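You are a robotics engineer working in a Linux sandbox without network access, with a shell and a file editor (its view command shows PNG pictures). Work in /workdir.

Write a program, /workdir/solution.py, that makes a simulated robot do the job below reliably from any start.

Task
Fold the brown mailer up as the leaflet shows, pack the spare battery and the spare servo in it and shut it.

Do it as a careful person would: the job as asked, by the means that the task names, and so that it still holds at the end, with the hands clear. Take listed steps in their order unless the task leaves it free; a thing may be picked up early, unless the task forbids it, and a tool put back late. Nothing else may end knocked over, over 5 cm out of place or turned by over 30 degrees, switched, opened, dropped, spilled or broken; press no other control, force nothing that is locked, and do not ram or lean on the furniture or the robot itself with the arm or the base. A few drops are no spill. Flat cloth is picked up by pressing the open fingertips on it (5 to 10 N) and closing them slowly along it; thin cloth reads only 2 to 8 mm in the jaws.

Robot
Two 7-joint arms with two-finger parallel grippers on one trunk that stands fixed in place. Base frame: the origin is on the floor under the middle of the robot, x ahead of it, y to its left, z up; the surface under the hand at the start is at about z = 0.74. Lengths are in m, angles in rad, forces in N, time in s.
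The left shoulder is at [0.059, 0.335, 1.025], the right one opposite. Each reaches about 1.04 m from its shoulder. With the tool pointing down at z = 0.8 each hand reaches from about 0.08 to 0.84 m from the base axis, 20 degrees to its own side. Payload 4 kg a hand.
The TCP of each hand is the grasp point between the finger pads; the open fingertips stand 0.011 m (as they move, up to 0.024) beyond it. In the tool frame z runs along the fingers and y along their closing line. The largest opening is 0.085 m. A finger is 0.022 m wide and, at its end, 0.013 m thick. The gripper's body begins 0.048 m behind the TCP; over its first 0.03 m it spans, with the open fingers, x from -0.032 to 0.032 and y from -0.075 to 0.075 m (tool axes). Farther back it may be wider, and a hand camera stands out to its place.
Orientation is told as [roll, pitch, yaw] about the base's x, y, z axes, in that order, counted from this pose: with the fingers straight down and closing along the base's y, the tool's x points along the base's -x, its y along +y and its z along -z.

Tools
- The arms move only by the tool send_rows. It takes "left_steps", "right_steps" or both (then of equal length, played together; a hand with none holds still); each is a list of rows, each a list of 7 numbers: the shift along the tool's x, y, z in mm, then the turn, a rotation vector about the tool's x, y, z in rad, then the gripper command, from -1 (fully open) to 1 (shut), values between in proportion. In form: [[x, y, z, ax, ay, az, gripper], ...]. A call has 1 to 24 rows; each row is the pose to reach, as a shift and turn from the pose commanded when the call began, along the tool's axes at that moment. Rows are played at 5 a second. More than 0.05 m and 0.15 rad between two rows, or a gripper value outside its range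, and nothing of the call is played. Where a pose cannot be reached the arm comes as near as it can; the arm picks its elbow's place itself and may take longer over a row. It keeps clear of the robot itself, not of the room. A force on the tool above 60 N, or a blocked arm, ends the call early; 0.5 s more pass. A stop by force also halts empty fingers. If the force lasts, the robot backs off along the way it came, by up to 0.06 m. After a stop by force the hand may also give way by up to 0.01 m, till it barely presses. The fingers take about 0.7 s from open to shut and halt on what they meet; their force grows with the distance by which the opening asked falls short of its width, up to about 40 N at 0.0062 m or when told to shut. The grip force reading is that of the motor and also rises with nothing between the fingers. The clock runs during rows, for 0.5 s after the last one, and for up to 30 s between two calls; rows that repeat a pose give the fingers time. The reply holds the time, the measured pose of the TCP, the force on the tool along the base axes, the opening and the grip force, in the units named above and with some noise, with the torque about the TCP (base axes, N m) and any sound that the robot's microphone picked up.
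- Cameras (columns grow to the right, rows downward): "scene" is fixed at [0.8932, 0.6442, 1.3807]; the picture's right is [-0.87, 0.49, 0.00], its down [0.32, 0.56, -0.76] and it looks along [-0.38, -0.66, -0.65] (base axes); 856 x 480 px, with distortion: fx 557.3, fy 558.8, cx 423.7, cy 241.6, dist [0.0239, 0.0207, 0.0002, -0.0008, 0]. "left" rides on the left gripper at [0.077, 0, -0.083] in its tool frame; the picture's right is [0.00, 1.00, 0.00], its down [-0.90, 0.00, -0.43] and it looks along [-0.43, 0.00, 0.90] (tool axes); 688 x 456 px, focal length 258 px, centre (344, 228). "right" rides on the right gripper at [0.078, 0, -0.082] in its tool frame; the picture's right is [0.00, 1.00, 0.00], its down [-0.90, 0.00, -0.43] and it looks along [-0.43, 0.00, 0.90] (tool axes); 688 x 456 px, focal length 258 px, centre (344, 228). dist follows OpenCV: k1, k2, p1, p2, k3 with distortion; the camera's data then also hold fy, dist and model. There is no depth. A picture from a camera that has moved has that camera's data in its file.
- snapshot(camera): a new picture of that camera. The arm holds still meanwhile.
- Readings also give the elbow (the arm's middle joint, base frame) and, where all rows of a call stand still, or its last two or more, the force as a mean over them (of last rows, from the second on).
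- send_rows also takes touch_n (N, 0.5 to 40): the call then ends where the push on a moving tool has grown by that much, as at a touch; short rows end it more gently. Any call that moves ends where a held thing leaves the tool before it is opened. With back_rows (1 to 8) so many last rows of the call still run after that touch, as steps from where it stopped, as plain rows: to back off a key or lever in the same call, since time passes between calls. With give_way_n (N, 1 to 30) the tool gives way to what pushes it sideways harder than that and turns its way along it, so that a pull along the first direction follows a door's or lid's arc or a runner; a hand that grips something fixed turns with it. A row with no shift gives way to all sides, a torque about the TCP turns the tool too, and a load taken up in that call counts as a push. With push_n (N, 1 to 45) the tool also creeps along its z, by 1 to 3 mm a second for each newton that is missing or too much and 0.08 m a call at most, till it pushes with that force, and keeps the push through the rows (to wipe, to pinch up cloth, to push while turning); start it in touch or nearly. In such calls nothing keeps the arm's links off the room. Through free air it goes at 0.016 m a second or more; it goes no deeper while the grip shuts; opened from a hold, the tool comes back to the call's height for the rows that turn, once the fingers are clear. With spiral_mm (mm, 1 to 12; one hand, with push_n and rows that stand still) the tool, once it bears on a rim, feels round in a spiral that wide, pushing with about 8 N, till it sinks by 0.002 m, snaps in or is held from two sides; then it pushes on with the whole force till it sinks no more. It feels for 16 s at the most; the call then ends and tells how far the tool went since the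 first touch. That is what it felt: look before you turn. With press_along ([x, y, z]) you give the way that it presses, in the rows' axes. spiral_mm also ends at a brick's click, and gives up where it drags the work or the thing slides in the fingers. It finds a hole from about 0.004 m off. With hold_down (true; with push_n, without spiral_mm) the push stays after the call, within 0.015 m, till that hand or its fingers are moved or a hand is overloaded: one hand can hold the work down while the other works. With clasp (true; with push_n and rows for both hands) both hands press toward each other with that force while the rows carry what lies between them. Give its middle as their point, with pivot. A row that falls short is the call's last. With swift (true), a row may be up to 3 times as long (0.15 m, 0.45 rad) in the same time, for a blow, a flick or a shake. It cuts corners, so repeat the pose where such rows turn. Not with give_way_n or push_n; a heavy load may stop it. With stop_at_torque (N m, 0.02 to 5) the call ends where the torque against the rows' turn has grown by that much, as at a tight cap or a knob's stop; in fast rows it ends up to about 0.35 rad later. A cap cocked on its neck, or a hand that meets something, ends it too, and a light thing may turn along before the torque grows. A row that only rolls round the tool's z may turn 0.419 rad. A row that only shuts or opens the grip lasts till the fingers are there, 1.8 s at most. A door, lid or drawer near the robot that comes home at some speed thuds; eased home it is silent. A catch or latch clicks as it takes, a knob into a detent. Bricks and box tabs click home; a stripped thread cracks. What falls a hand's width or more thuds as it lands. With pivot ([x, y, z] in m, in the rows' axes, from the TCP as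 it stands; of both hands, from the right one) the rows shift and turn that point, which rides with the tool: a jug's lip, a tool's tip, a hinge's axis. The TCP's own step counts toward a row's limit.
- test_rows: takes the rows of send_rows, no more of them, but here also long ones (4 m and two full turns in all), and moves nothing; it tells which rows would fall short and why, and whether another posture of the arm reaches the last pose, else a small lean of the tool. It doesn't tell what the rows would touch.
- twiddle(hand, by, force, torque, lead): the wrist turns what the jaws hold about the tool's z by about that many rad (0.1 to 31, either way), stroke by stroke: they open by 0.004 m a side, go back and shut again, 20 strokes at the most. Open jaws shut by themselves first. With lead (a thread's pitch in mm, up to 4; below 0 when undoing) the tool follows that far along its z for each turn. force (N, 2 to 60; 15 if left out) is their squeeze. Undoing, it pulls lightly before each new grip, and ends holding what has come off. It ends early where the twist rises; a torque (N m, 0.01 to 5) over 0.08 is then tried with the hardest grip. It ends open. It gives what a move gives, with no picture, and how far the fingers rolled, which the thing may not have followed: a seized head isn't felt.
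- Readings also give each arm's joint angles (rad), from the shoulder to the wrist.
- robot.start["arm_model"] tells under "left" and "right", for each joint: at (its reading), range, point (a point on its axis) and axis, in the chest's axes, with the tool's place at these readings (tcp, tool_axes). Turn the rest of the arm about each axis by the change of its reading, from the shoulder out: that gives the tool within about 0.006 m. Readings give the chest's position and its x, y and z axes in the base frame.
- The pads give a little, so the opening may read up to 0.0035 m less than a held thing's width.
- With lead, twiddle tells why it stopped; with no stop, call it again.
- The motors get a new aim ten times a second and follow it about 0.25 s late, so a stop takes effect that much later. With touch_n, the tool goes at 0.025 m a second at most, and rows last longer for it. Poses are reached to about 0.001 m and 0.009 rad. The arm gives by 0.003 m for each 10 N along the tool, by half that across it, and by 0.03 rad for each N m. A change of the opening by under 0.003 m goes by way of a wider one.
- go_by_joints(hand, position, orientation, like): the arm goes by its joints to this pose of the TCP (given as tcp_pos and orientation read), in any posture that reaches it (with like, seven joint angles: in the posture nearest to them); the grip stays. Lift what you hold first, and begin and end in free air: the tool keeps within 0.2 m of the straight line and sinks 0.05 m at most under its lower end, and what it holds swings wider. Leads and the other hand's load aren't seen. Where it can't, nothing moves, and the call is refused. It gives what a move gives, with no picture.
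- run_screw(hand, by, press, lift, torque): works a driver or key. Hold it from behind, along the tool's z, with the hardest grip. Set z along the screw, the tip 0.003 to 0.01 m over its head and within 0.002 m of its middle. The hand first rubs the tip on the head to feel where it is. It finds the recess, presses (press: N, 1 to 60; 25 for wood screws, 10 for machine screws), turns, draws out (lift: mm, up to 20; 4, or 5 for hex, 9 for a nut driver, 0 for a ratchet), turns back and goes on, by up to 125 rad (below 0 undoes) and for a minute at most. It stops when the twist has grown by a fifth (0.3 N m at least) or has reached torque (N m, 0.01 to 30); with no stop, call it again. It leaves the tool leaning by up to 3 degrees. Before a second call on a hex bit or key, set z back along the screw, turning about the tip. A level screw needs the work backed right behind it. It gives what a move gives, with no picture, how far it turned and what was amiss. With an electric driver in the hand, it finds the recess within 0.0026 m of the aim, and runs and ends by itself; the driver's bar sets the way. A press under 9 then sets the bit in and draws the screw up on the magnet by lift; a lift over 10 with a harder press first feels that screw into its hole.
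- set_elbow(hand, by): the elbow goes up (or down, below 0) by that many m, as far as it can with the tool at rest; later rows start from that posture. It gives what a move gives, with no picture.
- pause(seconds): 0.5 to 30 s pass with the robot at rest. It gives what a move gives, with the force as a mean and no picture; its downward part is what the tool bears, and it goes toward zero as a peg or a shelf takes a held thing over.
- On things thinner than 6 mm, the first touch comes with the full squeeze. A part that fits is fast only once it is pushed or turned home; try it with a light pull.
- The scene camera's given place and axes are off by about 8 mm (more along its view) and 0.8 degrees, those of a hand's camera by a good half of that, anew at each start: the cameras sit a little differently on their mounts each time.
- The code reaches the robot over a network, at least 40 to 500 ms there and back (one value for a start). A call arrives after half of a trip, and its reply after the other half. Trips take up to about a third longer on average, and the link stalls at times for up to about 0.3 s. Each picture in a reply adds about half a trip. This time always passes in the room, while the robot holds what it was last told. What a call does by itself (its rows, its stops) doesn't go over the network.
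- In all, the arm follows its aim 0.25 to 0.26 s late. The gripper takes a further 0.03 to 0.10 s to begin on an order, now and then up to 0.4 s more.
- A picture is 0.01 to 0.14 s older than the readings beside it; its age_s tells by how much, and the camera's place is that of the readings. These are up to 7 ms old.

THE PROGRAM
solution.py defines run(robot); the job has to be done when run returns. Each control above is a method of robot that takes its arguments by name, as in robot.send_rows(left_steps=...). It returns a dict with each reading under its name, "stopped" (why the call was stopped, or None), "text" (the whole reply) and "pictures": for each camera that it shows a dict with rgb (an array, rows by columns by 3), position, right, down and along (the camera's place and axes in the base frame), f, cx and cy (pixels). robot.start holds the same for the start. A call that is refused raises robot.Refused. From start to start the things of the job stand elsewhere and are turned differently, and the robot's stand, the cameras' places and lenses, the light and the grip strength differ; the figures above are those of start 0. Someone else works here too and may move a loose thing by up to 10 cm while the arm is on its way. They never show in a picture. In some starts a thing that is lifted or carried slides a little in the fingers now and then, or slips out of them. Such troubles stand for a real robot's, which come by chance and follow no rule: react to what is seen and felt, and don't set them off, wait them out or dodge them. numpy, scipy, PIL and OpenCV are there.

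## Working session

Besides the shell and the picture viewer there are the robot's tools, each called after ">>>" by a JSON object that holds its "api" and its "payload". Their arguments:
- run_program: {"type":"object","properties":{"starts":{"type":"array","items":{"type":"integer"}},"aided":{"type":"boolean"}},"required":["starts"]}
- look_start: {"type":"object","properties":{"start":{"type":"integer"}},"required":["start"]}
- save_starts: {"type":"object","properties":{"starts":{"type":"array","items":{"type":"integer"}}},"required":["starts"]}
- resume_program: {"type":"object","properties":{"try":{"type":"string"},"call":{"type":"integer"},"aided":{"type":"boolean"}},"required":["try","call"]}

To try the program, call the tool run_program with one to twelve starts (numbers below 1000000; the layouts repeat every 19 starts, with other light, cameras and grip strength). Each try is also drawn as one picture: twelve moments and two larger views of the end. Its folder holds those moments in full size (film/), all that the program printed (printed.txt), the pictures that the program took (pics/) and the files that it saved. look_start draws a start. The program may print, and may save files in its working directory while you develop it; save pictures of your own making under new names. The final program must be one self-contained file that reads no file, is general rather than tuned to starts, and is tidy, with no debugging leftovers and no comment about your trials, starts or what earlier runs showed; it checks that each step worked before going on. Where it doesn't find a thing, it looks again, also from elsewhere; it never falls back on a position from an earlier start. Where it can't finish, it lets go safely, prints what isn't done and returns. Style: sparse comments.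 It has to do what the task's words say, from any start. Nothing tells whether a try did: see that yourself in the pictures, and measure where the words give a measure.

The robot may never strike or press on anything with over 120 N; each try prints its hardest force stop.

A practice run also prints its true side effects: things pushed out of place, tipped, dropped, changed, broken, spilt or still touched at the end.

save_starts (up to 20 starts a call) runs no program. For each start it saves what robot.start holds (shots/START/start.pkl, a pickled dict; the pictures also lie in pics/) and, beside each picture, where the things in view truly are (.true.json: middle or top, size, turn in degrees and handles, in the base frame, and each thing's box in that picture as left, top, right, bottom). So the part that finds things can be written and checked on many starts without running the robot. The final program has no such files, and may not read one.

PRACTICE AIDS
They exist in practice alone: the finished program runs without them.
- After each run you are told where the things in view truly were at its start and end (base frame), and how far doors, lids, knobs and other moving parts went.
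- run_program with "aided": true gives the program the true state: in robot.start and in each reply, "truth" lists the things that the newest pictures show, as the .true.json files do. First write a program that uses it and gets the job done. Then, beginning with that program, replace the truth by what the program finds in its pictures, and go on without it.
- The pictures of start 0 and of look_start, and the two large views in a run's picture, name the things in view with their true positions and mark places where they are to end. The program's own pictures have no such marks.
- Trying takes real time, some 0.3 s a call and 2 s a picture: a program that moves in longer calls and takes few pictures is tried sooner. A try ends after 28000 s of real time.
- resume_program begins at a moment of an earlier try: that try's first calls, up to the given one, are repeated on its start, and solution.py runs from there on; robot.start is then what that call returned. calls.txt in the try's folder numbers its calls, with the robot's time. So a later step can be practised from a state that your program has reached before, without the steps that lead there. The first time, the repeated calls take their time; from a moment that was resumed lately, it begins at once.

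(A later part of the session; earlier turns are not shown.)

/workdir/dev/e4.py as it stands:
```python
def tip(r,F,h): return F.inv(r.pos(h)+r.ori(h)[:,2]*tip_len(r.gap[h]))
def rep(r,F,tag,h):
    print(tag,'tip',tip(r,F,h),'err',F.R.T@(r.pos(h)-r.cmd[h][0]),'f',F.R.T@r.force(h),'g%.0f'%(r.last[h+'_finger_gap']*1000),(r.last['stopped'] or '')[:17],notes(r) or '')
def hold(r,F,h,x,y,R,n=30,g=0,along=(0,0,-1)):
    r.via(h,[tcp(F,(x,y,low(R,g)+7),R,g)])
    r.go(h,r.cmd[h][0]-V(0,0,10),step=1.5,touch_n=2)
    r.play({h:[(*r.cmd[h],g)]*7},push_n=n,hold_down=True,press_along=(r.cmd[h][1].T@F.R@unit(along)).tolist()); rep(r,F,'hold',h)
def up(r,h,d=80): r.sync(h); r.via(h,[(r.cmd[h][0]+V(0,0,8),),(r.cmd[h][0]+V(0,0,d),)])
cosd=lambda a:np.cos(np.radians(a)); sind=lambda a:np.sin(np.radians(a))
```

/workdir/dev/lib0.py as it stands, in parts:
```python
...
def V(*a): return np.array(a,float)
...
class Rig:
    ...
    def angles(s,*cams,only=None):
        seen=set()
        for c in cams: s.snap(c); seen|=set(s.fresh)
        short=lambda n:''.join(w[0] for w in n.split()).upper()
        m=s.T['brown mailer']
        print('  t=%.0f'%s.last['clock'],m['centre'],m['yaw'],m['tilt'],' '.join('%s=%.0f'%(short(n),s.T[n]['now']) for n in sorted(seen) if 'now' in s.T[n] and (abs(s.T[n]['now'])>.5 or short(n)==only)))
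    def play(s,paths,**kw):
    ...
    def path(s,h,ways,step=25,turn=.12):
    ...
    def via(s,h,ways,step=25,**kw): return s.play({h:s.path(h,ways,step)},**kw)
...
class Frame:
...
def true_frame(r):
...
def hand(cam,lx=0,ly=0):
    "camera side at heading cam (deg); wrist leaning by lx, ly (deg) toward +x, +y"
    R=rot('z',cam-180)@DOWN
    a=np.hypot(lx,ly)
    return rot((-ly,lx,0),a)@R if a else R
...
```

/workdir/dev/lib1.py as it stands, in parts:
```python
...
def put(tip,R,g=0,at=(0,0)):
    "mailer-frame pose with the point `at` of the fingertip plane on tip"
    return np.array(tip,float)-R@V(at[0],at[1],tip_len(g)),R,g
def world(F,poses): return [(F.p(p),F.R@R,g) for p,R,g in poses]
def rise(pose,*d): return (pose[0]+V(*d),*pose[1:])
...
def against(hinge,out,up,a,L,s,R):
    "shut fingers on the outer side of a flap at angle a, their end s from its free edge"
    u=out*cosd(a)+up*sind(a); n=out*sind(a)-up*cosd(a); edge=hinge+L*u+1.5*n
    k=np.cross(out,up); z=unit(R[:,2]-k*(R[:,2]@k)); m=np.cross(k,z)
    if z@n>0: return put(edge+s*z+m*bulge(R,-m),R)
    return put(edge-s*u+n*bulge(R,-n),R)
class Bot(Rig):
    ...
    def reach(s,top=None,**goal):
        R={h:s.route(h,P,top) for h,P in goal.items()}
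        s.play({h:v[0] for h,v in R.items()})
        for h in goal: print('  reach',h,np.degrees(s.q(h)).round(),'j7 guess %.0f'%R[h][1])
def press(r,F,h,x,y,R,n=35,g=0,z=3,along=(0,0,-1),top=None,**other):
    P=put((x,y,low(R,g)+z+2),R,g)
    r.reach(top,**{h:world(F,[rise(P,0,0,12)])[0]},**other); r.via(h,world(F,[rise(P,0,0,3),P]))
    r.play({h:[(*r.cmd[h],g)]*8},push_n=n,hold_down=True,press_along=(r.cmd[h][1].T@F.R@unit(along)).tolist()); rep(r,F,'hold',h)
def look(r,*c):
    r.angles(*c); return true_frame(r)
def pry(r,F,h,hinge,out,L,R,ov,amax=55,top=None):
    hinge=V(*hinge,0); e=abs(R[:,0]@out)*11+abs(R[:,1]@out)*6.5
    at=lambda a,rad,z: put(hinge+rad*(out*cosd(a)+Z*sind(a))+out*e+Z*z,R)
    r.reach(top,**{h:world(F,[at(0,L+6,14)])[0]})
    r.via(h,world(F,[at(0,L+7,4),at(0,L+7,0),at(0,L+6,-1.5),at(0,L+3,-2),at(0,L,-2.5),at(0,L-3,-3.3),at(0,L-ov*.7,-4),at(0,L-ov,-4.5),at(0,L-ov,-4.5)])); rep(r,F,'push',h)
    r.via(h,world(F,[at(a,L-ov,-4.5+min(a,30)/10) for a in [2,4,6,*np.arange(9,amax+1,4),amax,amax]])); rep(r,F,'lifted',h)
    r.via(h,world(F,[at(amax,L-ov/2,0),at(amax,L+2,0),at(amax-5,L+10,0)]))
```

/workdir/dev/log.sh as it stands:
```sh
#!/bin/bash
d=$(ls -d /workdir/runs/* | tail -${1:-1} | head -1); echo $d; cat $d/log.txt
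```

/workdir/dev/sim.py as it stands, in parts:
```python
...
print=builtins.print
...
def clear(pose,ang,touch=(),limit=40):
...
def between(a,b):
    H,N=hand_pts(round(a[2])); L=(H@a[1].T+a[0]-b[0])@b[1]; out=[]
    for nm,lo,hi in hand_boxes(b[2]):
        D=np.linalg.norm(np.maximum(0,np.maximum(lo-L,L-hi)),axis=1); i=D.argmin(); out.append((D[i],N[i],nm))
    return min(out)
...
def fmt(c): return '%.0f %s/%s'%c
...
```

>>> {"api": "resume_program", "payload": {"try": "020_start10", "call": 26, "aided": true}}

```text
start 10: the program ran to its end; ended at 102 s after 24 calls; force stops 0; side effects: mailer right inner is still touched; picture: runs/021_start10/film.png
truly, at the start (base frame, m): brown mailer middle [0.308, 0.11, 0.741], turned -86.0 degrees; spare battery middle [0.344, -0.134, 0.748], turned 128.0 degrees; brown mailer inside top [0.312, 0.11, 0.743], turned -86.0 degrees; spare servo middle [0.422, -0.116, 0.749], turned 81.0 degrees; brown mailer left lid wing middle [0.447, 0.205, 0.741], turned to 0.0 degrees (shut 90.0, open 0.0); brown mailer tuck flap middle [0.52, 0.123, 0.741], turned to -0.0 degrees (shut 90.0, open 0.0); brown mailer lid middle [0.452, 0.119, 0.741], turned to -0.0 degrees (shut 90.0, open 0.0); brown mailer left back ear middle [0.373, 0.209, 0.741], turned to 0.0 degrees (shut 90.0, open 0.0); brown mailer back wall middle [0.381, 0.115, 0.741], turned to -0.0 degrees (shut 90.0, open 0.0); brown mailer right lid wing middle [0.458, 0.033, 0.741], turned to 0.0 degrees (shut 90.0, open 0.0); mailer leaflet middle [0.759, 0.074, 0.873], turned -84.0 degrees; brown mailer right inner wall middle [0.318, -0.054, 0.741], turned to -0.0 degrees (shut 90.0, open 0.0); brown mailer right back ear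 middle [0.385, 0.02, 0.741], turned to 0.0 degrees (shut 90.0, open 0.0); brown mailer right wall top middle [0.316, -0.025, 0.741], turned to -0.0 degrees (shut 90.0, open 0.0); brown mailer left outer wall middle [0.301, 0.215, 0.741], turned to -0.0 degrees (shut 90.0, open 0.0); brown mailer right outer wall middle [0.315, 0.005, 0.741], turned to -0.0 degrees (shut 90.0, open 0.0)
truly, at the end (base frame, m): brown mailer middle [0.305, 0.107, 0.742], turned -85.0 degrees; spare battery middle [0.344, -0.134, 0.748], turned 128.0 degrees; brown mailer inside top [0.309, 0.107, 0.743], turned -85.0 degrees; spare servo middle [0.422, -0.116, 0.749], turned 81.0 degrees; brown mailer right inner wall middle [0.32, -0.056, 0.741], turned to 0.3 degrees (shut 90.0, open 0.0); brown mailer right wall top middle [0.317, -0.027, 0.741], turned to -0.3 degrees (shut 90.0, open 0.0); brown mailer right outer wall middle [0.315, 0.003, 0.742], turned to -0.0 degrees (shut 90.0, open 0.0); brown mailer tuck flap middle [0.328, 0.109, 0.901], turned to 22.7 degrees (shut 90.0, open 0.0); brown mailer right back ear middle [0.364, 0.017, 0.766], turned to -1.2 degrees (shut 90.0, open 0.0); brown mailer lid middle [0.35, 0.111, 0.838], turned to 19.3 degrees (shut 90.0, open 0.0); brown mailer right front ear middle [0.243, 0.006, 0.742], turned to 0.2 degrees (shut 90.0, open 0.0); brown mailer right lid wing middle [0.358, 0.026, 0.838], turned to 0.5 degrees (shut 90.0, open 0.0); brown mailer left lid wing middle [0.342, 0.197, 0.838], turned to 0.1 degrees (shut 90.0, open 0.0); brown mailer back wall middle [0.355, 0.112, 0.768], turned to 81.9 degrees (shut 90.0, open 0.0); brown mailer left back ear middle [0.346, 0.206, 0.766], turned to -1.2 degrees (shut 90.0,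 open 0.0); brown mailer front wall middle [0.233, 0.1, 0.742], turned to 0.0 degrees (shut 90.0, open 0.0)
truly, parts that move: brown mailer left lid wing turns from 90 (shut) to 0 (open) degrees: 0 at the start, 0 to 0.1 on the way, 0.1 at the end; brown mailer tuck flap turns from 90 (shut) to 0 (open) degrees: -0 at the start, -0 to 48.8 on the way, 22.7 at the end; brown mailer lid turns from 90 (shut) to 0 (open) degrees: -0 at the start, -0 to 41.7 on the way, 19.3 at the end; brown mailer left back ear turns from 90 (shut) to 0 (open) degrees: 0 at the start, -1.3 to 0 on the way, -1.2 at the end; brown mailer back wall turns from 90 (shut) to 0 (open) degrees: -0 at the start, -0 to 137.9 on the way, 81.9 at the end; brown mailer right lid wing turns from 90 (shut) to 0 (open) degrees: 0 at the start, 0 to 0.6 on the way, 0.5 at the end; brown mailer right inner wall turns from 90 (shut) to 0 (open) degrees: -0 at the start, -0 to 0.4 on the way, 0.3 at the end; brown mailer right back ear turns from 90 (shut) to 0 (open) degrees: 0 at the start, -3.9 to 0.3 on the way, -1.2 at the end
```

```bash
cd /workdir; dev/log.sh
```

```text
/workdir/runs/021_start10
  t=50 [0.305, 0.107, 0.742] -85.0 0 BW=72 L=8 RLW=1 TF=23
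  t=54 [0.305, 0.107, 0.741] -85.0 0 BW=135 L=16 RBE=-1 RLW=1 TF=23
  t=66 [0.305, 0.107, 0.742] -85.0 0 BW=79 LBE=-1 L=8 RBE=-1 RLW=1 TF=23
  t=69 [0.305, 0.107, 0.741] -85.0 0 BW=135 L=16 RBE=-1 RLW=1 TF=23
  t=77 [0.305, 0.107, 0.742] -85.0 0 BW=79 LBE=-1 L=8 RBE=-1 RLW=1 TF=23
  t=81 [0.305, 0.107, 0.741] -85.0 0 BW=137 L=25 RBE=-3 RLW=1 TF=23
  t=85 [0.305, 0.107, 0.742] -85.0 0 BW=80 LBE=-1 L=10 RBE=-1 RLW=1 TF=23
  t=89 [0.305, 0.107, 0.741] -85.0 0 BW=138 L=34 RBE=-4 RLW=1 TF=23
  t=93 [0.305, 0.107, 0.742] -85.0 0 BW=82 LBE=-1 L=15 RBE=-1 RLW=1 TF=23
  t=97 [0.305, 0.107, 0.741] -85.0 0 BW=137 L=42 RBE=-3 RLW=1 TF=24
  t=101 [0.305, 0.107, 0.742] -85.0 0 BW=82 LBE=-1 L=19 RBE=-1 TF=23
```

```bash
cd /workdir
cat > dev/e9.py <<'E'
def back_pose(R,a,lid,tk,s,x=0):
    u=lambda b:Y*cosd(b)+Z*sind(b)
    return against(V(x,46.5,1.5)+53.1*u(a)+89.5*u(a+lid),Y,Z,a+lid+tk,47,s,R)
def run(robot):
    r=Bot(robot); F=look(r,'left')
    R=hand(-90,0,15)
    P=lambda a:back_pose(R,a,np.interp(a,[70,134],[8,17]),24,26)
    for amax,dwell in ((137,3),(137,20)):
        r.via('left',world(F,[P(a) for a in [*np.arange(66,amax,9),amax,amax]]),step=40)
        if dwell: robot.pause(seconds=dwell)
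        r.angles('left')
        r.via('left',world(F,[P(a) for a in [*np.arange(amax,100,-9),*np.arange(100,66,-4.5)]]),step=40); r.angles('left')
    r.via('left',[(r.cmd['left'][0]+F.R@V(0,15,20),),(r.cmd['left'][0]+F.R@V(0,15,90),)]); up(r,'right',60)
    # push back
    R=hand(-90,0,-22); P=put((0,20,16),R,80)
    r.reach(980,left=world(F,[put((-220,60,200),hand(-70))])[0])
    r.reach(900,right=world(F,[rise(P,0,-10,0)])[0])
    r.via('right',world(F,[rise(P,0,14+130,0)]),step=12); r.via('right',world(F,[rise(P,0,120,0),rise(P,0,100,80)]))
    F=look(r,'right')
    # front wall
    R=hand(-90)
    r.reach(right=world(F,[put((60,-130,60),R)])[0])
    press(r,F,'left',-35,-5,hand(-75,-28,0),30,top=900)
    pry(r,F,'right',(30,-46.5),-Y,52,R,9)
    F=look(r,'right')
    R=hand(-90,10,-10); a0=r.T['front wall']['now']
    P=lambda a:against(V(40,-46.5,1.5),-Y,Z,a,52,np.interp(a,[a0,45,70],[12,12,16]),R)
    r.via('right',world(F,[rise(P(a0),0,-10,15),rise(P(a0),0,-6,0)]+[P(a) for a in [*np.arange(a0,142,9),142,142]])); rep(r,F,'fold','right'); r.angles('right')
    for dwell in (2,4,8,16):
        robot.pause(seconds=dwell)
        r.via('right',world(F,[P(a) for a in [*np.arange(135,100,-12),*np.arange(100,62,-6)]])); r.angles('right')
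        if dwell<16: r.via('right',world(F,[P(a) for a in [*np.arange(70,142,15),142,142]]))
E
cat dev/lib0.py dev/e4.py dev/lib1.py dev/e9.py > solution.py
cat > tmp/t.py <<'E'
import sys; sys.path.insert(0,'dev')
from sim import *
exec(open('dev/lib1.py').read())
A=dict(back=85,lid=8,tuck=23)
print(fmt(clear(put((0,33,16),hand(-90,0,-22),80),A,('back',))))
H=put((-35,-5,8),hand(-75,-28,0)); print(fmt(clear(H,A)))
for y,z in((-110,0),(-85,42)): print(fmt(between(put((30,y,z),hand(-90)),H)))
R=hand(-90,10,-10)
for a in (25,45,70,90,110,130,142):
    P=against(V(40,-46.5,1.5),-Y,Z,a,52,np.interp(a,[25,45,70],[12,12,16]),R); A['front']=a
    print(a,P[0]+24*R[:,2],fmt(clear(P,A)),fmt(clear(P,A,('front',))),fmt(between(P,H)),fmt(clear(H,A)))
E
python3 tmp/t.py
```

```text
8 body/lid
7 base/wing_l
4 link/cam
5 link/cam
25 [  40.  -103.1    8.4] -1 pad/front 18 back/ear_f_r 32 link/cam 7 base/wing_l
45 [ 40.  -93.2  23.4] -0 pad/front 19 back/ear_f_r 29 link/cam 7 base/wing_l
70 [ 40.  -73.8  32.2] 0 pad/front 15 knuckle/front 29 link/cam 7 base/wing_l
90 [ 40.  -58.9  37.5] -0 pad/front 18 knuckle/front 28 link/body 4 link/ear_f_l
110 [ 40.  -45.   39.3] -0 pad/front 21 back/ear_f_r 17 link/body -0 inknuckle/front
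130 [ 40.  -30.5  35.1] -0 pad/front 21 back/ear_f_r 10 link/body -1 back/front
142 [ 40.  -22.8  29.7] -0 pad/front 21 back/ear_f_r 5 link/link -1 pad/front
```

```bash
cd /workdir; cat > tmp/t.py <<'E'
import sys; sys.path.insert(0,'dev')
from sim import *
exec(open('dev/lib1.py').read())
A=dict(back=87,lid=9,tuck=23,front=55); out=[]
for wc,wl in ((-90,0),(-90,15)):
 for cam in (-120,-90,-60,180,200,150):
  for lean in ((-20,0),(-30,0),(-40,0),(-30,-10),(-40,-12)):
   for y in (-10,-25):
    H=put((-25,y,7),hand(cam,*lean))
    c=min([between(put((25,y,z),hand(wc,wl)),H) for y,z in((-110,0),(-85,42))]+[clear(H,A,('front',))])
    out.append((c,wc,wl,cam,lean,y))
for wl in (0,15):
  for o in sorted([o for o in out if o[2]==wl],reverse=True)[:6]: print(fmt(o[0]),o[1:])
for x in (-125,-140,-160):
  for cam,lean in ((-90,-25),(-90,-10),(180,-10),(-70,-20)):
    H=put((x,-10,6),hand(cam,lean)); R=hand(-90,0,-10)
    print(x,cam,lean,fmt(min(min(clear(H,dict(A,front=a)),between(H,against(V(25,-46.5,1.5),-Y,Z,a,52,16,R))) for a in (60,90,120,142))))
P=against(V(25,-46.5,1.5),-Y,Z,142,52,16,R); print(fmt(clear(P,dict(A,front=142),('front',))))
E
python3 tmp/t.py
```

```text
8 base/tuck (-90, 0, -90, (-30, 0), -10)
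7 link/base (-90, 0, -90, (-30, 0), -25)
2 body/link (-90, 0, -90, (-30, -10), -10)
2 link/outer_l (-90, 0, -90, (-40, 0), -10)
2 link/outer_l (-90, 0, -90, (-40, 0), -25)
1 link/link (-90, 0, -120, (-40, 0), -10)
11 body/link (-90, 15, -90, (-30, 0), -25)
10 body/link (-90, 15, -90, (-30, -10), -10)
8 base/tuck (-90, 15, -90, (-30, 0), -10)
6 base/tuck (-90, 15, -90, (-20, 0), -25)
2 base/wing_l (-90, 15, -120, (-30, 0), -10)
2 link/link (-90, 15, -120, (-40, -12), -10)
-125 -90 -25 1 back/ear_f_l
-125 -90 -10 -0 back/ear_f_l
-125 180 -10 1 pad/ear_f_l
-125 -70 -20 2 pad/ear_f_l
-140 -90 -25 13 back/ear_f_l
-140 -90 -10 11 back/ear_f_l
-140 180 -10 13 pad/ear_f_l
-140 -70 -20 8 link/wing_l
-160 -90 -25 25 knuckle/table
-160 -90 -10 25 knuckle/ear_f_l
-160 180 -10 33 pad/ear_f_l
-160 -70 -20 16 link/wing_l
29 base/tuck
```

```bash
cd /workdir; cat >> dev/lib1.py <<'E'
def herd(r,F,G):
    "two fingers in opposite inner corners carry the flat blank from F to G"
    turn=(G.yaw-F.yaw+180)%360-180; M=Frame(*(F.o+G.o)[:2]/2,F.yaw+turn/2)
    def pose(h,play,z):
        s=1 if h=='left' else -1; d=M.p(-s*125,s*58,0)-V(59,335*s,0)
        cam=90*round((np.degrees(np.arctan2(d[1],d[0]))-M.yaw)/90); R=hand(cam)
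        ex,ey=(11,6.5) if cam%180==0 else (6.5,11)
        return put((-s*(117+ex+play),s*(48+ey+play),z),R)
    H=('left','right')
    r.reach(900,**{h:world(F,[pose(h,8,15)])[0] for h in H})
    n=int(max(np.linalg.norm(G.o-F.o)/10,abs(turn)/4))+2; ks=(1-np.cos(np.linspace(0,np.pi,n+1)[1:]))/2
    Fs=[Frame(*(F.o+(G.o-F.o)*k)[:2],F.yaw+turn*k) for k in ks]
    r.play({h:world(F,[pose(h,8,4),pose(h,8,1),pose(h,4,1),pose(h,.7,1)])+[world(K,[pose(h,.7,1)])[0] for K in Fs]+world(G,[pose(h,.7,1)]) for h in H})
    for h in H: rep(r,G,'herd',h)
    r.play({h:world(G,[pose(h,4,1),pose(h,6,10),pose(h,6,50),pose(h,6,90)]) for h in H})
def back_pose(R,a,lid,tk,s,x=0):
    u=lambda b:Y*cosd(b)+Z*sind(b)
    return against(V(x,46.5,1.5)+53.1*u(a)+89.5*u(a+lid),Y,Z,a+lid+tk,47,s,R)
E
cat > dev/e10.py <<'E'
def run(robot):
    r=Bot(robot); F=true_frame(r)
    edge,y,dw={308:(188,150,(3,6,12)),354:(185,120,(0,20)),376:(262,170,(10,10))}[round(r.T['brown mailer']['centre'][0]*1000)]
    herd(r,F,Frame(edge+73,y,-90)); F=look(r,'left','right')
    R=hand(90,8,0)
    def P(a):
        p=against(V(35,-46.5,1.5),-Y,Z,a,52,np.interp(a,[0,45,70],[10,10,15]),R)
        return rise(p,*(Y*cosd(a)-Z*sind(a))*np.interp(a,[0,25,45,90],[10,9,5,3]))
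    press(r,F,'left',-40,20,hand(150,-25,15),30,right=world(F,[rise(P(0),0,-22,30)])[0])
    r.via('right',world(F,[rise(P(0),0,-16,0),rise(P(0),0,-10,0),rise(P(0),0,-5,0),P(0),P(0)])); rep(r,F,'push','right')
    r.via('right',world(F,[P(a) for a in [2,5,9,14,20,27,35,43]])); rep(r,F,'fold','right'); r.angles('right')
    r.via('right',world(F,[P(a) for a in [*np.arange(52,142,10),142,142]])); rep(r,F,'fold','right'); r.angles('right')
    for k,dwell in enumerate(dw):
        if k: r.via('right',world(F,[P(a) for a in [*np.arange(70,142,15),142,142]]))
        if dwell: robot.pause(seconds=dwell)
        r.via('right',world(F,[P(a) for a in [*np.arange(135,100,-12),*np.arange(100,58,-6)]])); print('dwell',dwell); r.angles('right')
E
cat dev/lib0.py dev/e4.py dev/lib1.py dev/e10.py > solution.py
cat > tmp/t.py <<'E'
import sys; sys.path.insert(0,'dev')
from sim import *
exec(open('dev/lib1.py').read())
R=hand(90,8,0)
for H in (put((-40,20,7),hand(150,-25,15)),put((-40,20,7),hand(180,-25,15)),put((-45,20,7),hand(180,-25,0)),put((-45,25,7),hand(135,-22,22))):
 print()
 for a in (0,70,110,142):
    P=against(V(35,-46.5,1.5),-Y,Z,a,52,np.interp(a,[25,45,70],[12,12,16]),R); A=dict(front=a)
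    print(a,P[0]+24*R[:,2],fmt(clear(P,A,('front',))),fmt(between(P,H)),fmt(clear(H,A)))
E
python3 tmp/t.py
```

```text
0 [  35.  -109.5  -12. ] 19 knuckle/front 78 link/link 31 knuckle/back
70 [ 35.  -76.7  33.9] 16 knuckle/front 60 link/body 31 knuckle/back
110 [ 35.  -45.6  39.5] 22 knuckle/front 45 link/body 14 link/ear_f_l
142 [ 35.  -23.7  30.7] 26 back/ear_f_r 31 link/body 10 knuckle/front

0 [  35.  -109.5  -12. ] 19 knuckle/front 59 link/link 25 knuckle/back
70 [ 35.  -76.7  33.9] 16 knuckle/front 34 link/link 25 knuckle/back
110 [ 35.  -45.6  39.5] 22 knuckle/front 29 link/link 17 link/ear_f_l
142 [ 35.  -23.7  30.7] 26 back/ear_f_r 15 link/body 9 knuckle/front

0 [  35.  -109.5  -12. ] 19 knuckle/front 42 link/link 34 knuckle/back
70 [ 35.  -76.7  33.9] 16 knuckle/front 34 link/link 8 link/ear_f_l
110 [ 35.  -45.6  39.5] 22 knuckle/front 24 link/body 5 link/ear_f_l
142 [ 35.  -23.7  30.7] 26 back/ear_f_r 20 link/body 2 knuckle/front

0 [  35.  -109.5  -12. ] 19 knuckle/front 91 cam/body 30 knuckle/back
70 [ 35.  -76.7  33.9] 16 knuckle/front 80 link/body 30 knuckle/back
110 [ 35.  -45.6  39.5] 22 knuckle/front 61 link/body 27 link/ear_f_l
142 [ 35.  -23.7  30.7] 26 back/ear_f_r 43 link/body 19 knuckle/front
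```

```bash
cd /workdir; sed -i "s/-40,20,hand(150,-25,15),30/-38,25,hand(135,-22,22),33/; s/V(35,-46.5/V(28,-46.5/" dev/e10.py; cat dev/lib0.py dev/e4.py dev/lib1.py dev/e10.py > solution.py
```

```text
(no output)
```

>>> {"api": "run_program", "payload": {"starts": [10,13,7], "aided": true}}

```text
start 10: the program ran to its end; ended at 63 s after 25 calls; force stops 0; side effects: mailer is still touched; picture: runs/022_start10/film.png
truly, at the start (base frame, m): brown mailer middle [0.308, 0.11, 0.741], turned -86.0 degrees; spare battery middle [0.344, -0.134, 0.748], turned 128.0 degrees; brown mailer inside top [0.312, 0.11, 0.743], turned -86.0 degrees; spare servo middle [0.422, -0.116, 0.749], turned 81.0 degrees; brown mailer left lid wing middle [0.447, 0.205, 0.741], turned to 0.0 degrees (shut 90.0, open 0.0); brown mailer tuck flap middle [0.52, 0.123, 0.741], turned to -0.0 degrees (shut 90.0, open 0.0); brown mailer lid middle [0.452, 0.119, 0.741], turned to -0.0 degrees (shut 90.0, open 0.0); brown mailer left back ear middle [0.373, 0.209, 0.741], turned to 0.0 degrees (shut 90.0, open 0.0); brown mailer back wall middle [0.381, 0.115, 0.741], turned to -0.0 degrees (shut 90.0, open 0.0); brown mailer right lid wing middle [0.458, 0.033, 0.741], turned to 0.0 degrees (shut 90.0, open 0.0); mailer leaflet middle [0.759, 0.074, 0.873], turned -84.0 degrees; brown mailer right inner wall middle [0.318, -0.054, 0.741], turned to -0.0 degrees (shut 90.0, open 0.0); brown mailer right back ear middle [0.385, 0.02, 0.741], turned to 0.0 degrees (shut 90.0, open 0.0); brown mailer right wall top middle [0.316, -0.025, 0.741], turned to -0.0 degrees (shut 90.0, open 0.0); brown mailer left outer wall middle [0.301, 0.215, 0.741],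 turned to -0.0 degrees (shut 90.0, open 0.0); brown mailer right outer wall middle [0.315, 0.005, 0.741], turned to -0.0 degrees (shut 90.0, open 0.0)
truly, at the end (base frame, m): brown mailer middle [0.264, 0.148, 0.741], turned -90.0 degrees; spare battery middle [0.344, -0.134, 0.748], turned 128.0 degrees; brown mailer inside top [0.268, 0.148, 0.743], turned -90.0 degrees; spare servo middle [0.422, -0.116, 0.749], turned 81.0 degrees; brown mailer front wall middle [0.191, 0.148, 0.742], turned to -0.0 degrees (shut 90.0, open 0.0); brown mailer back wall middle [0.337, 0.148, 0.741], turned to 0.1 degrees (shut 90.0, open 0.0); brown mailer left back ear middle [0.335, 0.243, 0.742], turned to 0.2 degrees (shut 90.0, open 0.0); brown mailer left outer wall middle [0.263, 0.253, 0.742], turned to 0.1 degrees (shut 90.0, open 0.0); brown mailer right front ear middle [0.192, 0.053, 0.742], turned to -0.0 degrees (shut 90.0, open 0.0); brown mailer left wall top middle [0.263, 0.283, 0.742], turned to 0.0 degrees (shut 90.0, open 0.0); brown mailer left front ear middle [0.192, 0.242, 0.742], turned to 0.0 degrees (shut 90.0, open 0.0); brown mailer left lid wing middle [0.408, 0.234, 0.742], turned to 0.0 degrees (shut 90.0, open 0.0); brown mailer right outer wall middle [0.264, 0.043, 0.742], turned to 0.0 degrees (shut 90.0, open 0.0); brown mailer lid middle [0.408, 0.148, 0.742], turned to -0.0 degrees (shut 90.0, open 0.0); brown mailer left inner wall middle [0.263, 0.312, 0.742], turned to 0.0 degrees (shut 90.0, open 0.0); brown mailer right wall top middle [0.264, 0.013, 0.742], turned to 0.1 degrees (shut 90.0, open 0.0)
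truly, parts that move: brown mailer left lid wing turns from 90 (shut) to 0 (open) degrees: 0 at the start, 0 to 0 on the way, 0 at the end; brown mailer tuck flap turns from 90 (shut) to 0 (open) degrees: -0 at the start, -0 to -0 on the way, -0 at the end; brown mailer lid turns from 90 (shut) to 0 (open) degrees: -0 at the start, -0 to -0 on the way, -0 at the end; brown mailer left back ear turns from 90 (shut) to 0 (open) degrees: 0 at the start, 0 to 0.2 on the way, 0.2 at the end; brown mailer back wall turns from 90 (shut) to 0 (open) degrees: -0 at the start, -0 to 0.1 on the way, 0.1 at the end; brown mailer right lid wing turns from 90 (shut) to 0 (open) degrees: 0 at the start, 0 to 0 on the way, 0 at the end; brown mailer right inner wall turns from 90 (shut) to 0 (open) degrees: -0 at the start, -0 to -0 on the way, -0 at the end; brown mailer right back ear turns from 90 (shut) to 0 (open) degrees: 0 at the start, 0 to 0 on the way, 0 at the end

start 13: the program ran to its end; ended at 53 s after 20 calls; force stops 0; side effects: mailer is still touched; picture: runs/022_start13/film.png
truly, at the start (base frame, m): brown mailer middle [0.354, 0.158, 0.741], turned -79.0 degrees; spare battery middle [0.413, -0.128, 0.748], turned 61.0 degrees; brown mailer inside top [0.358, 0.159, 0.743], turned -79.0 degrees; spare servo middle [0.312, -0.147, 0.749], turned -131.0 degrees; red plug middle [0.584, -0.353, 0.746], turned 0.0 degrees; brown mailer right inner wall middle [0.384, -0.003, 0.741], turned to -0.0 degrees (shut 90.0, open 0.0); yellow plug middle [0.643, -0.351, 0.746], turned 0.0 degrees; brown mailer right wall top middle [0.379, 0.026, 0.741], turned to -0.0 degrees (shut 90.0, open 0.0); mailer leaflet middle [0.708,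 0.226, 0.873], turned -77.0 degrees; brown mailer left lid wing middle [0.481, 0.269, 0.741], turned to 0.0 degrees (shut 90.0, open 0.0); brown mailer right back ear middle [0.442, 0.078, 0.741], turned to 0.0 degrees (shut 90.0, open 0.0); brown mailer right lid wing middle [0.512, 0.1, 0.741], turned to 0.0 degrees (shut 90.0, open 0.0); brown mailer right outer wall middle [0.374, 0.055, 0.741], turned to -0.0 degrees (shut 90.0, open 0.0); brown mailer left back ear middle [0.407, 0.264, 0.741], turned to 0.0 degrees (shut 90.0, open 0.0); blue plug middle [0.703, -0.351, 0.746], turned 0.0 degrees; brown mailer tuck flap middle [0.563, 0.197, 0.741], turned to -0.0 degrees (shut 90.0, open 0.0)
truly, at the end (base frame, m): brown mailer middle [0.26, 0.117, 0.741], turned -90.0 degrees; spare battery middle [0.413, -0.128, 0.748], turned 61.0 degrees; brown mailer inside top [0.264, 0.117, 0.743], turned -90.0 degrees; brown mailer front wall middle [0.187, 0.117, 0.742], turned to -0.0 degrees (shut 90.0, open 0.0); brown mailer left back ear middle [0.331, 0.212, 0.742], turned to 0.2 degrees (shut 90.0, open 0.0); brown mailer back wall middle [0.333, 0.118, 0.742], turned to 0.2 degrees (shut 90.0, open 0.0); brown mailer left outer wall middle [0.26, 0.222, 0.742], turned to 0.1 degrees (shut 90.0, open 0.0); brown mailer right front ear middle [0.189, 0.022, 0.742], turned to 0.2 degrees (shut 90.0, open 0.0); brown mailer left wall top middle [0.26, 0.252, 0.742], turned to 0.0 degrees (shut 90.0, open 0.0); brown mailer left front ear middle [0.188, 0.212, 0.742], turned to 0.0 degrees (shut 90.0, open 0.0); brown mailer left lid wing middle [0.404, 0.204, 0.742], turned to 0.0 degrees (shut 90.0, open 0.0); brown mailer right outer wall middle [0.26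, 0.012, 0.742], turned to 0.0 degrees (shut 90.0, open 0.0); brown mailer lid middle [0.405, 0.118, 0.742], turned to 0.0 degrees (shut 90.0, open 0.0); brown mailer left inner wall middle [0.26, 0.281, 0.742], turned to 0.0 degrees (shut 90.0, open 0.0); brown mailer right wall top middle [0.26, -0.017, 0.742], turned to 0.1 degrees (shut 90.0, open 0.0); brown mailer right back ear middle [0.332, 0.023, 0.742], turned to 0.0 degrees (shut 90.0, open 0.0)
truly, parts that move: brown mailer right inner wall turns from 90 (shut) to 0 (open) degrees: -0 at the start, -0 to -0 on the way, -0 at the end; brown mailer right wall top turns from 90 (shut) to 0 (open) degrees: -0 at the start, -0 to 0.1 on the way, 0.1 at the end; brown mailer left lid wing turns from 90 (shut) to 0 (open) degrees: 0 at the start, 0 to 0 on the way, 0 at the end; brown mailer right back ear turns from 90 (shut) to 0 (open) degrees: 0 at the start, 0 to 0 on the way, 0 at the end; brown mailer right lid wing turns from 90 (shut) to 0 (open) degrees: 0 at the start, 0 to 0 on the way, 0 at the end; brown mailer right outer wall turns from 90 (shut) to 0 (open) degrees: -0 at the start, -0 to -0 on the way, 0 at the end; brown mailer left back ear turns from 90 (shut) to 0 (open) degrees: 0 at the start, 0 to 0.2 on the way, 0.2 at the end; brown mailer tuck flap turns from 90 (shut) to 0 (open) degrees: -0 at the start, -0 to -0 on the way, -0 at the end

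start 7: the program ran to its end; ended at 57 s after 21 calls; force stops 0; side effects: mailer is still touched; picture: runs/022_start7/film.png
truly, at the start (base frame, m): brown mailer middle [0.376, 0.136, 0.741], turned -69.0 degrees; spare battery middle [0.322, -0.161, 0.748], turned -138.0 degrees; brown mailer inside top [0.379, 0.137, 0.743], turned -69.0 degrees; spare servo middle [0.356, -0.077, 0.749], turned 158.0 degrees; brown mailer left lid wing middle [0.481, 0.267, 0.741], turned to 0.0 degrees (shut 90.0, open 0.0); brown mailer tuck flap middle [0.574, 0.21, 0.741], turned to -0.0 degrees (shut 90.0, open 0.0); brown mailer lid middle [0.511, 0.187, 0.741], turned to -0.0 degrees (shut 90.0, open 0.0); brown mailer left back ear middle [0.409, 0.25, 0.741], turned to 0.0 degrees (shut 90.0, open 0.0); brown mailer back wall middle [0.444, 0.161, 0.741], turned to -0.0 degrees (shut 90.0, open 0.0); brown mailer right lid wing middle [0.541, 0.106, 0.741], turned to 0.0 degrees (shut 90.0, open 0.0); brown mailer right inner wall middle [0.433, -0.018, 0.741], turned to -0.0 degrees (shut 90.0, open 0.0); brown mailer right wall top middle [0.423, 0.009, 0.741], turned to -0.0 degrees (shut 90.0, open 0.0); brown mailer left outer wall middle [0.339, 0.234, 0.741], turned to -0.0 degrees (shut 90.0, open 0.0); brown mailer left wall top middle [0.328, 0.262, 0.741], turned to -0.0 degrees (shut 90.0, open 0.0); brown mailer right back ear middle [0.476, 0.072, 0.741], turned to 0.0 degrees (shut 90.0, open 0.0); brown mailer right outer wall middle [0.413, 0.037, 0.741], turned to -0.0 degrees (shut 90.0, open 0.0)
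truly, at the end (base frame, m): brown mailer middle [0.359, 0.145, 0.741], turned -77.0 degrees; spare battery middle [0.322, -0.161, 0.748], turned -138.0 degrees; brown mailer inside top [0.362, 0.146, 0.743], turned -77.0 degrees; brown mailer front wall middle [0.288, 0.129, 0.742], turned to -0.0 degrees (shut 90.0, open 0.0); brown mailer left back ear middle [0.407, 0.253, 0.742], turned to 0.5 degrees (shut 90.0, open 0.0); brown mailer back wall middle [0.43, 0.161, 0.742], turned to 0.3 degrees (shut 90.0, open 0.0); brown mailer left outer wall middle [0.335, 0.247, 0.742], turned to 0.3 degrees (shut 90.0, open 0.0); brown mailer right front ear middle [0.31, 0.036, 0.742], turned to 0.3 degrees (shut 90.0, open 0.0); brown mailer left wall top middle [0.328, 0.276, 0.742], turned to 0.0 degrees (shut 90.0, open 0.0); brown mailer left front ear middle [0.268, 0.221, 0.742], turned to 0.0 degrees (shut 90.0, open 0.0); brown mailer left lid wing middle [0.48, 0.261, 0.742], turned to 0.0 degrees (shut 90.0, open 0.0); brown mailer lid middle [0.499, 0.178, 0.742], turned to -0.2 degrees (shut 90.0, open 0.0); brown mailer left inner wall middle [0.322, 0.305, 0.742], turned to 0.0 degrees (shut 90.0, open 0.0); brown mailer right outer wall middle [0.382, 0.043, 0.742], turned to 0.6 degrees (shut 90.0, open 0.0); brown mailer right back ear middle [0.45, 0.069, 0.742], turned to 0.4 degrees (shut 90.0, open 0.0); brown mailer right wall top middle [0.389, 0.014, 0.742], turned to -0.0 degrees (shut 90.0, open 0.0)
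truly, parts that move: brown mailer left lid wing turns from 90 (shut) to 0 (open) degrees: 0 at the start, 0 to 0 on the way, 0 at the end; brown mailer tuck flap turns from 90 (shut) to 0 (open) degrees: -0 at the start, -0 to -0 on the way, -0 at the end; brown mailer lid turns from 90 (shut) to 0 (open) degrees: -0 at the start, -0.2 to -0 on the way, -0.2 at the end; brown mailer left back ear turns from 90 (shut) to 0 (open) degrees: 0 at the start, 0 to 0.5 on the way, 0.5 at the end; brown mailer back wall turns from 90 (shut) to 0 (open) degrees: -0 at the start, -0 to 0.3 on the way, 0.3 at the end; brown mailer right lid wing turns from 90 (shut) to 0 (open) degrees: 0 at the start, 0 to 0 on the way, 0 at the end; brown mailer right inner wall turns from 90 (shut) to 0 (open) degrees: -0 at the start, -0 to -0 on the way, 0 at the end; brown mailer right wall top turns from 90 (shut) to 0 (open) degrees: -0 at the start, -0 to -0 on the way, -0 at the end
```

```bash
cd /workdir; for k in 3 2 1; do dev/log.sh $k; done
```

```text
/workdir/runs/022_start10
  reach left [  6.  32. -13. 130.  19.  20. -39.] j7 guess -20
  reach right [ 46.  35. -16. 122.  21.  25.  16.] j7 guess 36
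herd tip [-125.3   60.7    1. ] err [-1.  1.  0.] f [-2.8  1.3 -0.1] g0  
herd tip [131.2 -55.1   0.4] err [ 2.3  0.1 -0.6] f [ 2.9 -1.3  0. ] g0  
  t=13 [0.264, 0.148, 0.742] -90.0 0 
  reach left [-13.  42. -23. 124. -15.  37. -39.] j7 guess -49
  reach right [ 81.  37.   4. 113. -11.  23. -67.] j7 guess -78
hold tip [-37.3  25.6   8. ] err [0. 0. 0.] f [-1.5  0.7 31.8] g0  
  SHORT ["right hand out of reach, approached as far as the arm can: row 2 (row 2: the arm would meet the robot's body; short by 0.016 m and 0.0 rad)"]
push tip [  28.1 -117.8    6. ] err [0. 0. 0.] f [0.7 0.4 0.5] g0  ["right hand out of reach, approached as far as the arm can: row 2 (row 2: the arm would meet the robot's body; short by 0.016 m and 0.0 rad)"]
  SHORT ["right hand out of reach, approached as far as the arm can: row 1 (row 1: the arm would meet the robot's body; short by 0.023 m and 0.0 rad)"]
fold tip [  28.1 -118.     6.2] err [0. 0. 0.] f [ 0.8 -0.3 -0.8] g0  ["right hand out of reach, approached as far as the arm can: row 1 (row 1: the arm would meet the robot's body; short by 0.023 m and 0.0 rad)"]
  t=23 [0.264, 0.148, 0.741] -90.0 0 
fold tip [ 26.4 -25.8  27.1] err [-1.5 -0.5 -2.4] f [-0.7 -0.1  0.6] g0  
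  t=26 [0.264, 0.148, 0.741] -90.0 0 
dwell 3
  t=33 [0.264, 0.148, 0.741] -90.0 0 
dwell 6
  t=45 [0.264, 0.148, 0.741] -90.0 0 
dwell 12
  t=63 [0.264, 0.148, 0.741] -90.0 0 
/workdir/runs/022_start13
  reach left [  8.  32.   5. 127.  -7.  21.  -9.] j7 guess -17
  reach right [ 41.  40. -18. 109.  20.  34.  29.] j7 guess 47
herd tip [-124.9   59.9    1.1] err [-0.6  0.2  0.1] f [-4.   2.5 -0.6] g0  
herd tip [131.6 -55.3  -0.1] err [ 2.8 -0.1 -1.1] f [ 4.2 -0.7  2.8] g0  
  t=13 [0.26, 0.118, 0.742] -90.0 0 
  reach left [ 10.  39.   3. 125. -40.  43. -17.] j7 guess -54
  reach right [ 80.  35.   3. 119. -10.  19. -69.] j7 guess -78
hold tip [-38.   25.    7.7] err [0. 0. 0.] f [-4.   0.  33.6] g0  
  SHORT ["right hand out of reach, approached as far as the arm can: row 2 (row 2: the arm would meet the robot's body; short by 0.016 m and 0.0 rad)"]
push tip [  29.1 -118.6    5.5] err [0. 0. 0.] f [0.2 1.2 0.4] g0  ["right hand out of reach, approached as far as the arm can: row 2 (row 2: the arm would meet the robot's body; short by 0.016 m and 0.0 rad)"]
  SHORT ["right hand out of reach, approached as far as the arm can: row 1 (row 1: the arm would meet the robot's body; short by 0.025 m and 0.0 rad)"]
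fold tip [  29.2 -118.7    5.4] err [0. 0. 0.] f [-0.2  0.4 -0.3] g0  ["right hand out of reach, approached as far as the arm can: row 1 (row 1: the arm would meet the robot's body; short by 0.025 m and 0.0 rad)"]
  t=21 [0.26, 0.118, 0.741] -90.0 0 
fold tip [ 29.  -27.3  29.9] err [ 1.1 -2.1  0.4] f [-0.5  0.5  0.1] g0  
  t=24 [0.26, 0.118, 0.741] -90.0 0 
dwell 0
  t=27 [0.26, 0.118, 0.741] -90.0 0 
dwell 20
  t=52 [0.26, 0.117, 0.741] -90.0 0 
/workdir/runs/022_start7
  reach left [ -4.  34. -17. 127.  24.  23. -52.] j7 guess -30
  reach right [ 44.  39.  -4. 108.   5.  33. -31.] j7 guess -27
herd tip [-124.2   59.1    1.4] err [-0.  -0.6  0.4] f [-0.4 -0.2  0.1] g0  
herd tip [123.6 -60.9   2.5] err [-0.6 -1.2  1.5] f [1.  0.4 4. ] g0  
  t=13 [0.353, 0.146, 0.742] -80.0 0 
  reach left [-20.  47. -30. 113.  -8.  42. -53.] j7 guess -56
  reach right [ 62.  38.  -3. 110.  -6.  26. -49.] j7 guess -54
hold tip [-38.2  25.4   7.7] err [0. 0. 0.] f [-3.1 -2.4 33.9] g0  
push tip [  25.4 -110.2    0.4] err [ -2.6 -10.5  10.4] f [  1.6 -15.5  24.4] g0  
fold tip [ 28.3 -93.1  21.4] err [ 0.3 -0.5 -0.8] f [ 0.2  0.1 -0.1] g0  
  t=24 [0.359, 0.145, 0.741] -77.0 0 ROW=1
fold tip [ 28.4 -25.1  29.9] err [0.4 0.1 0.4] f [ 0.4  0.  -0.4] g0  
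  t=27 [0.359, 0.145, 0.741] -77.0 0 ROW=1
dwell 10
  t=41 [0.359, 0.145, 0.741] -77.0 0 ROW=1
dwell 10
  t=56 [0.359, 0.145, 0.741] -77.0 0 ROW=1
```

```bash
cd /workdir
python3 - <<'E'
import json,numpy as np
ed=dict(zip(range(19),[None,.195,.195,.2,.19,.295,.255,.262,.255,None,.188,.3,.288,.185,.245,.25,.3,.255,.2]))
for i in range(19):
    T={}
    for c in ['scene','left','right']:
        d=json.load(open(f'shots/{i}/pics/000_{c}.true.json'))
        for t in (d if isinstance(d,list) else d['things']): T[t['name']]=t
    L=T.get('mailer leaflet')
    if L:
        a=np.radians(L['yaw']+90); n=np.array([np.cos(a),np.sin(a)]); f=np.array(L['centre'][:2])-.109*n
        xs=[f[0]-(y-f[1])*np.tan(a) for y in (0,.1,.2,.3)]
        print(i,L['centre'],L['yaw'],L['size'],'foot x',np.round(xs,3),'edge',ed[i],[ (k,t['centre'][:2]) for k,t in T.items() if not k.startswith(('brown','spare','mailer')) and 'plug' not in k and t['centre'][1]<.62][:3])
    else: print(i,'-')
E
```

```text
0 -
1 [0.739, -0.023, 0.873] -87.0 [0.42, 0.193, 0.265] foot x [0.629 0.623 0.618 0.613] edge 0.195 []
2 [0.705, 0.079, 0.873] -75.0 [0.42, 0.193, 0.265] foot x [0.613 0.587 0.56  0.533] edge 0.195 []
3 -
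4 [0.736, 0.175, 0.873] -79.0 [0.42, 0.193, 0.265] foot x [0.659 0.64  0.62  0.601] edge 0.19 []
5 -
6 -
7 -
8 [0.764, 0.077, 0.873] -82.0 [0.42, 0.193, 0.265] foot x [0.665 0.651 0.637 0.623] edge 0.255 []
9 -
10 [0.759, 0.074, 0.873] -84.0 [0.42, 0.193, 0.265] foot x [0.657 0.647 0.636 0.626] edge 0.188 []
11 -
12 -
13 [0.708, 0.226, 0.873] -77.0 [0.42, 0.193, 0.265] foot x [0.648 0.625 0.602 0.579] edge 0.185 []
14 -
15 [0.749, 0.223, 0.873] -99.0 [0.42, 0.193, 0.265] foot x [0.603 0.619 0.635 0.651] edge 0.25 []
16 -
17 -
18 -
```

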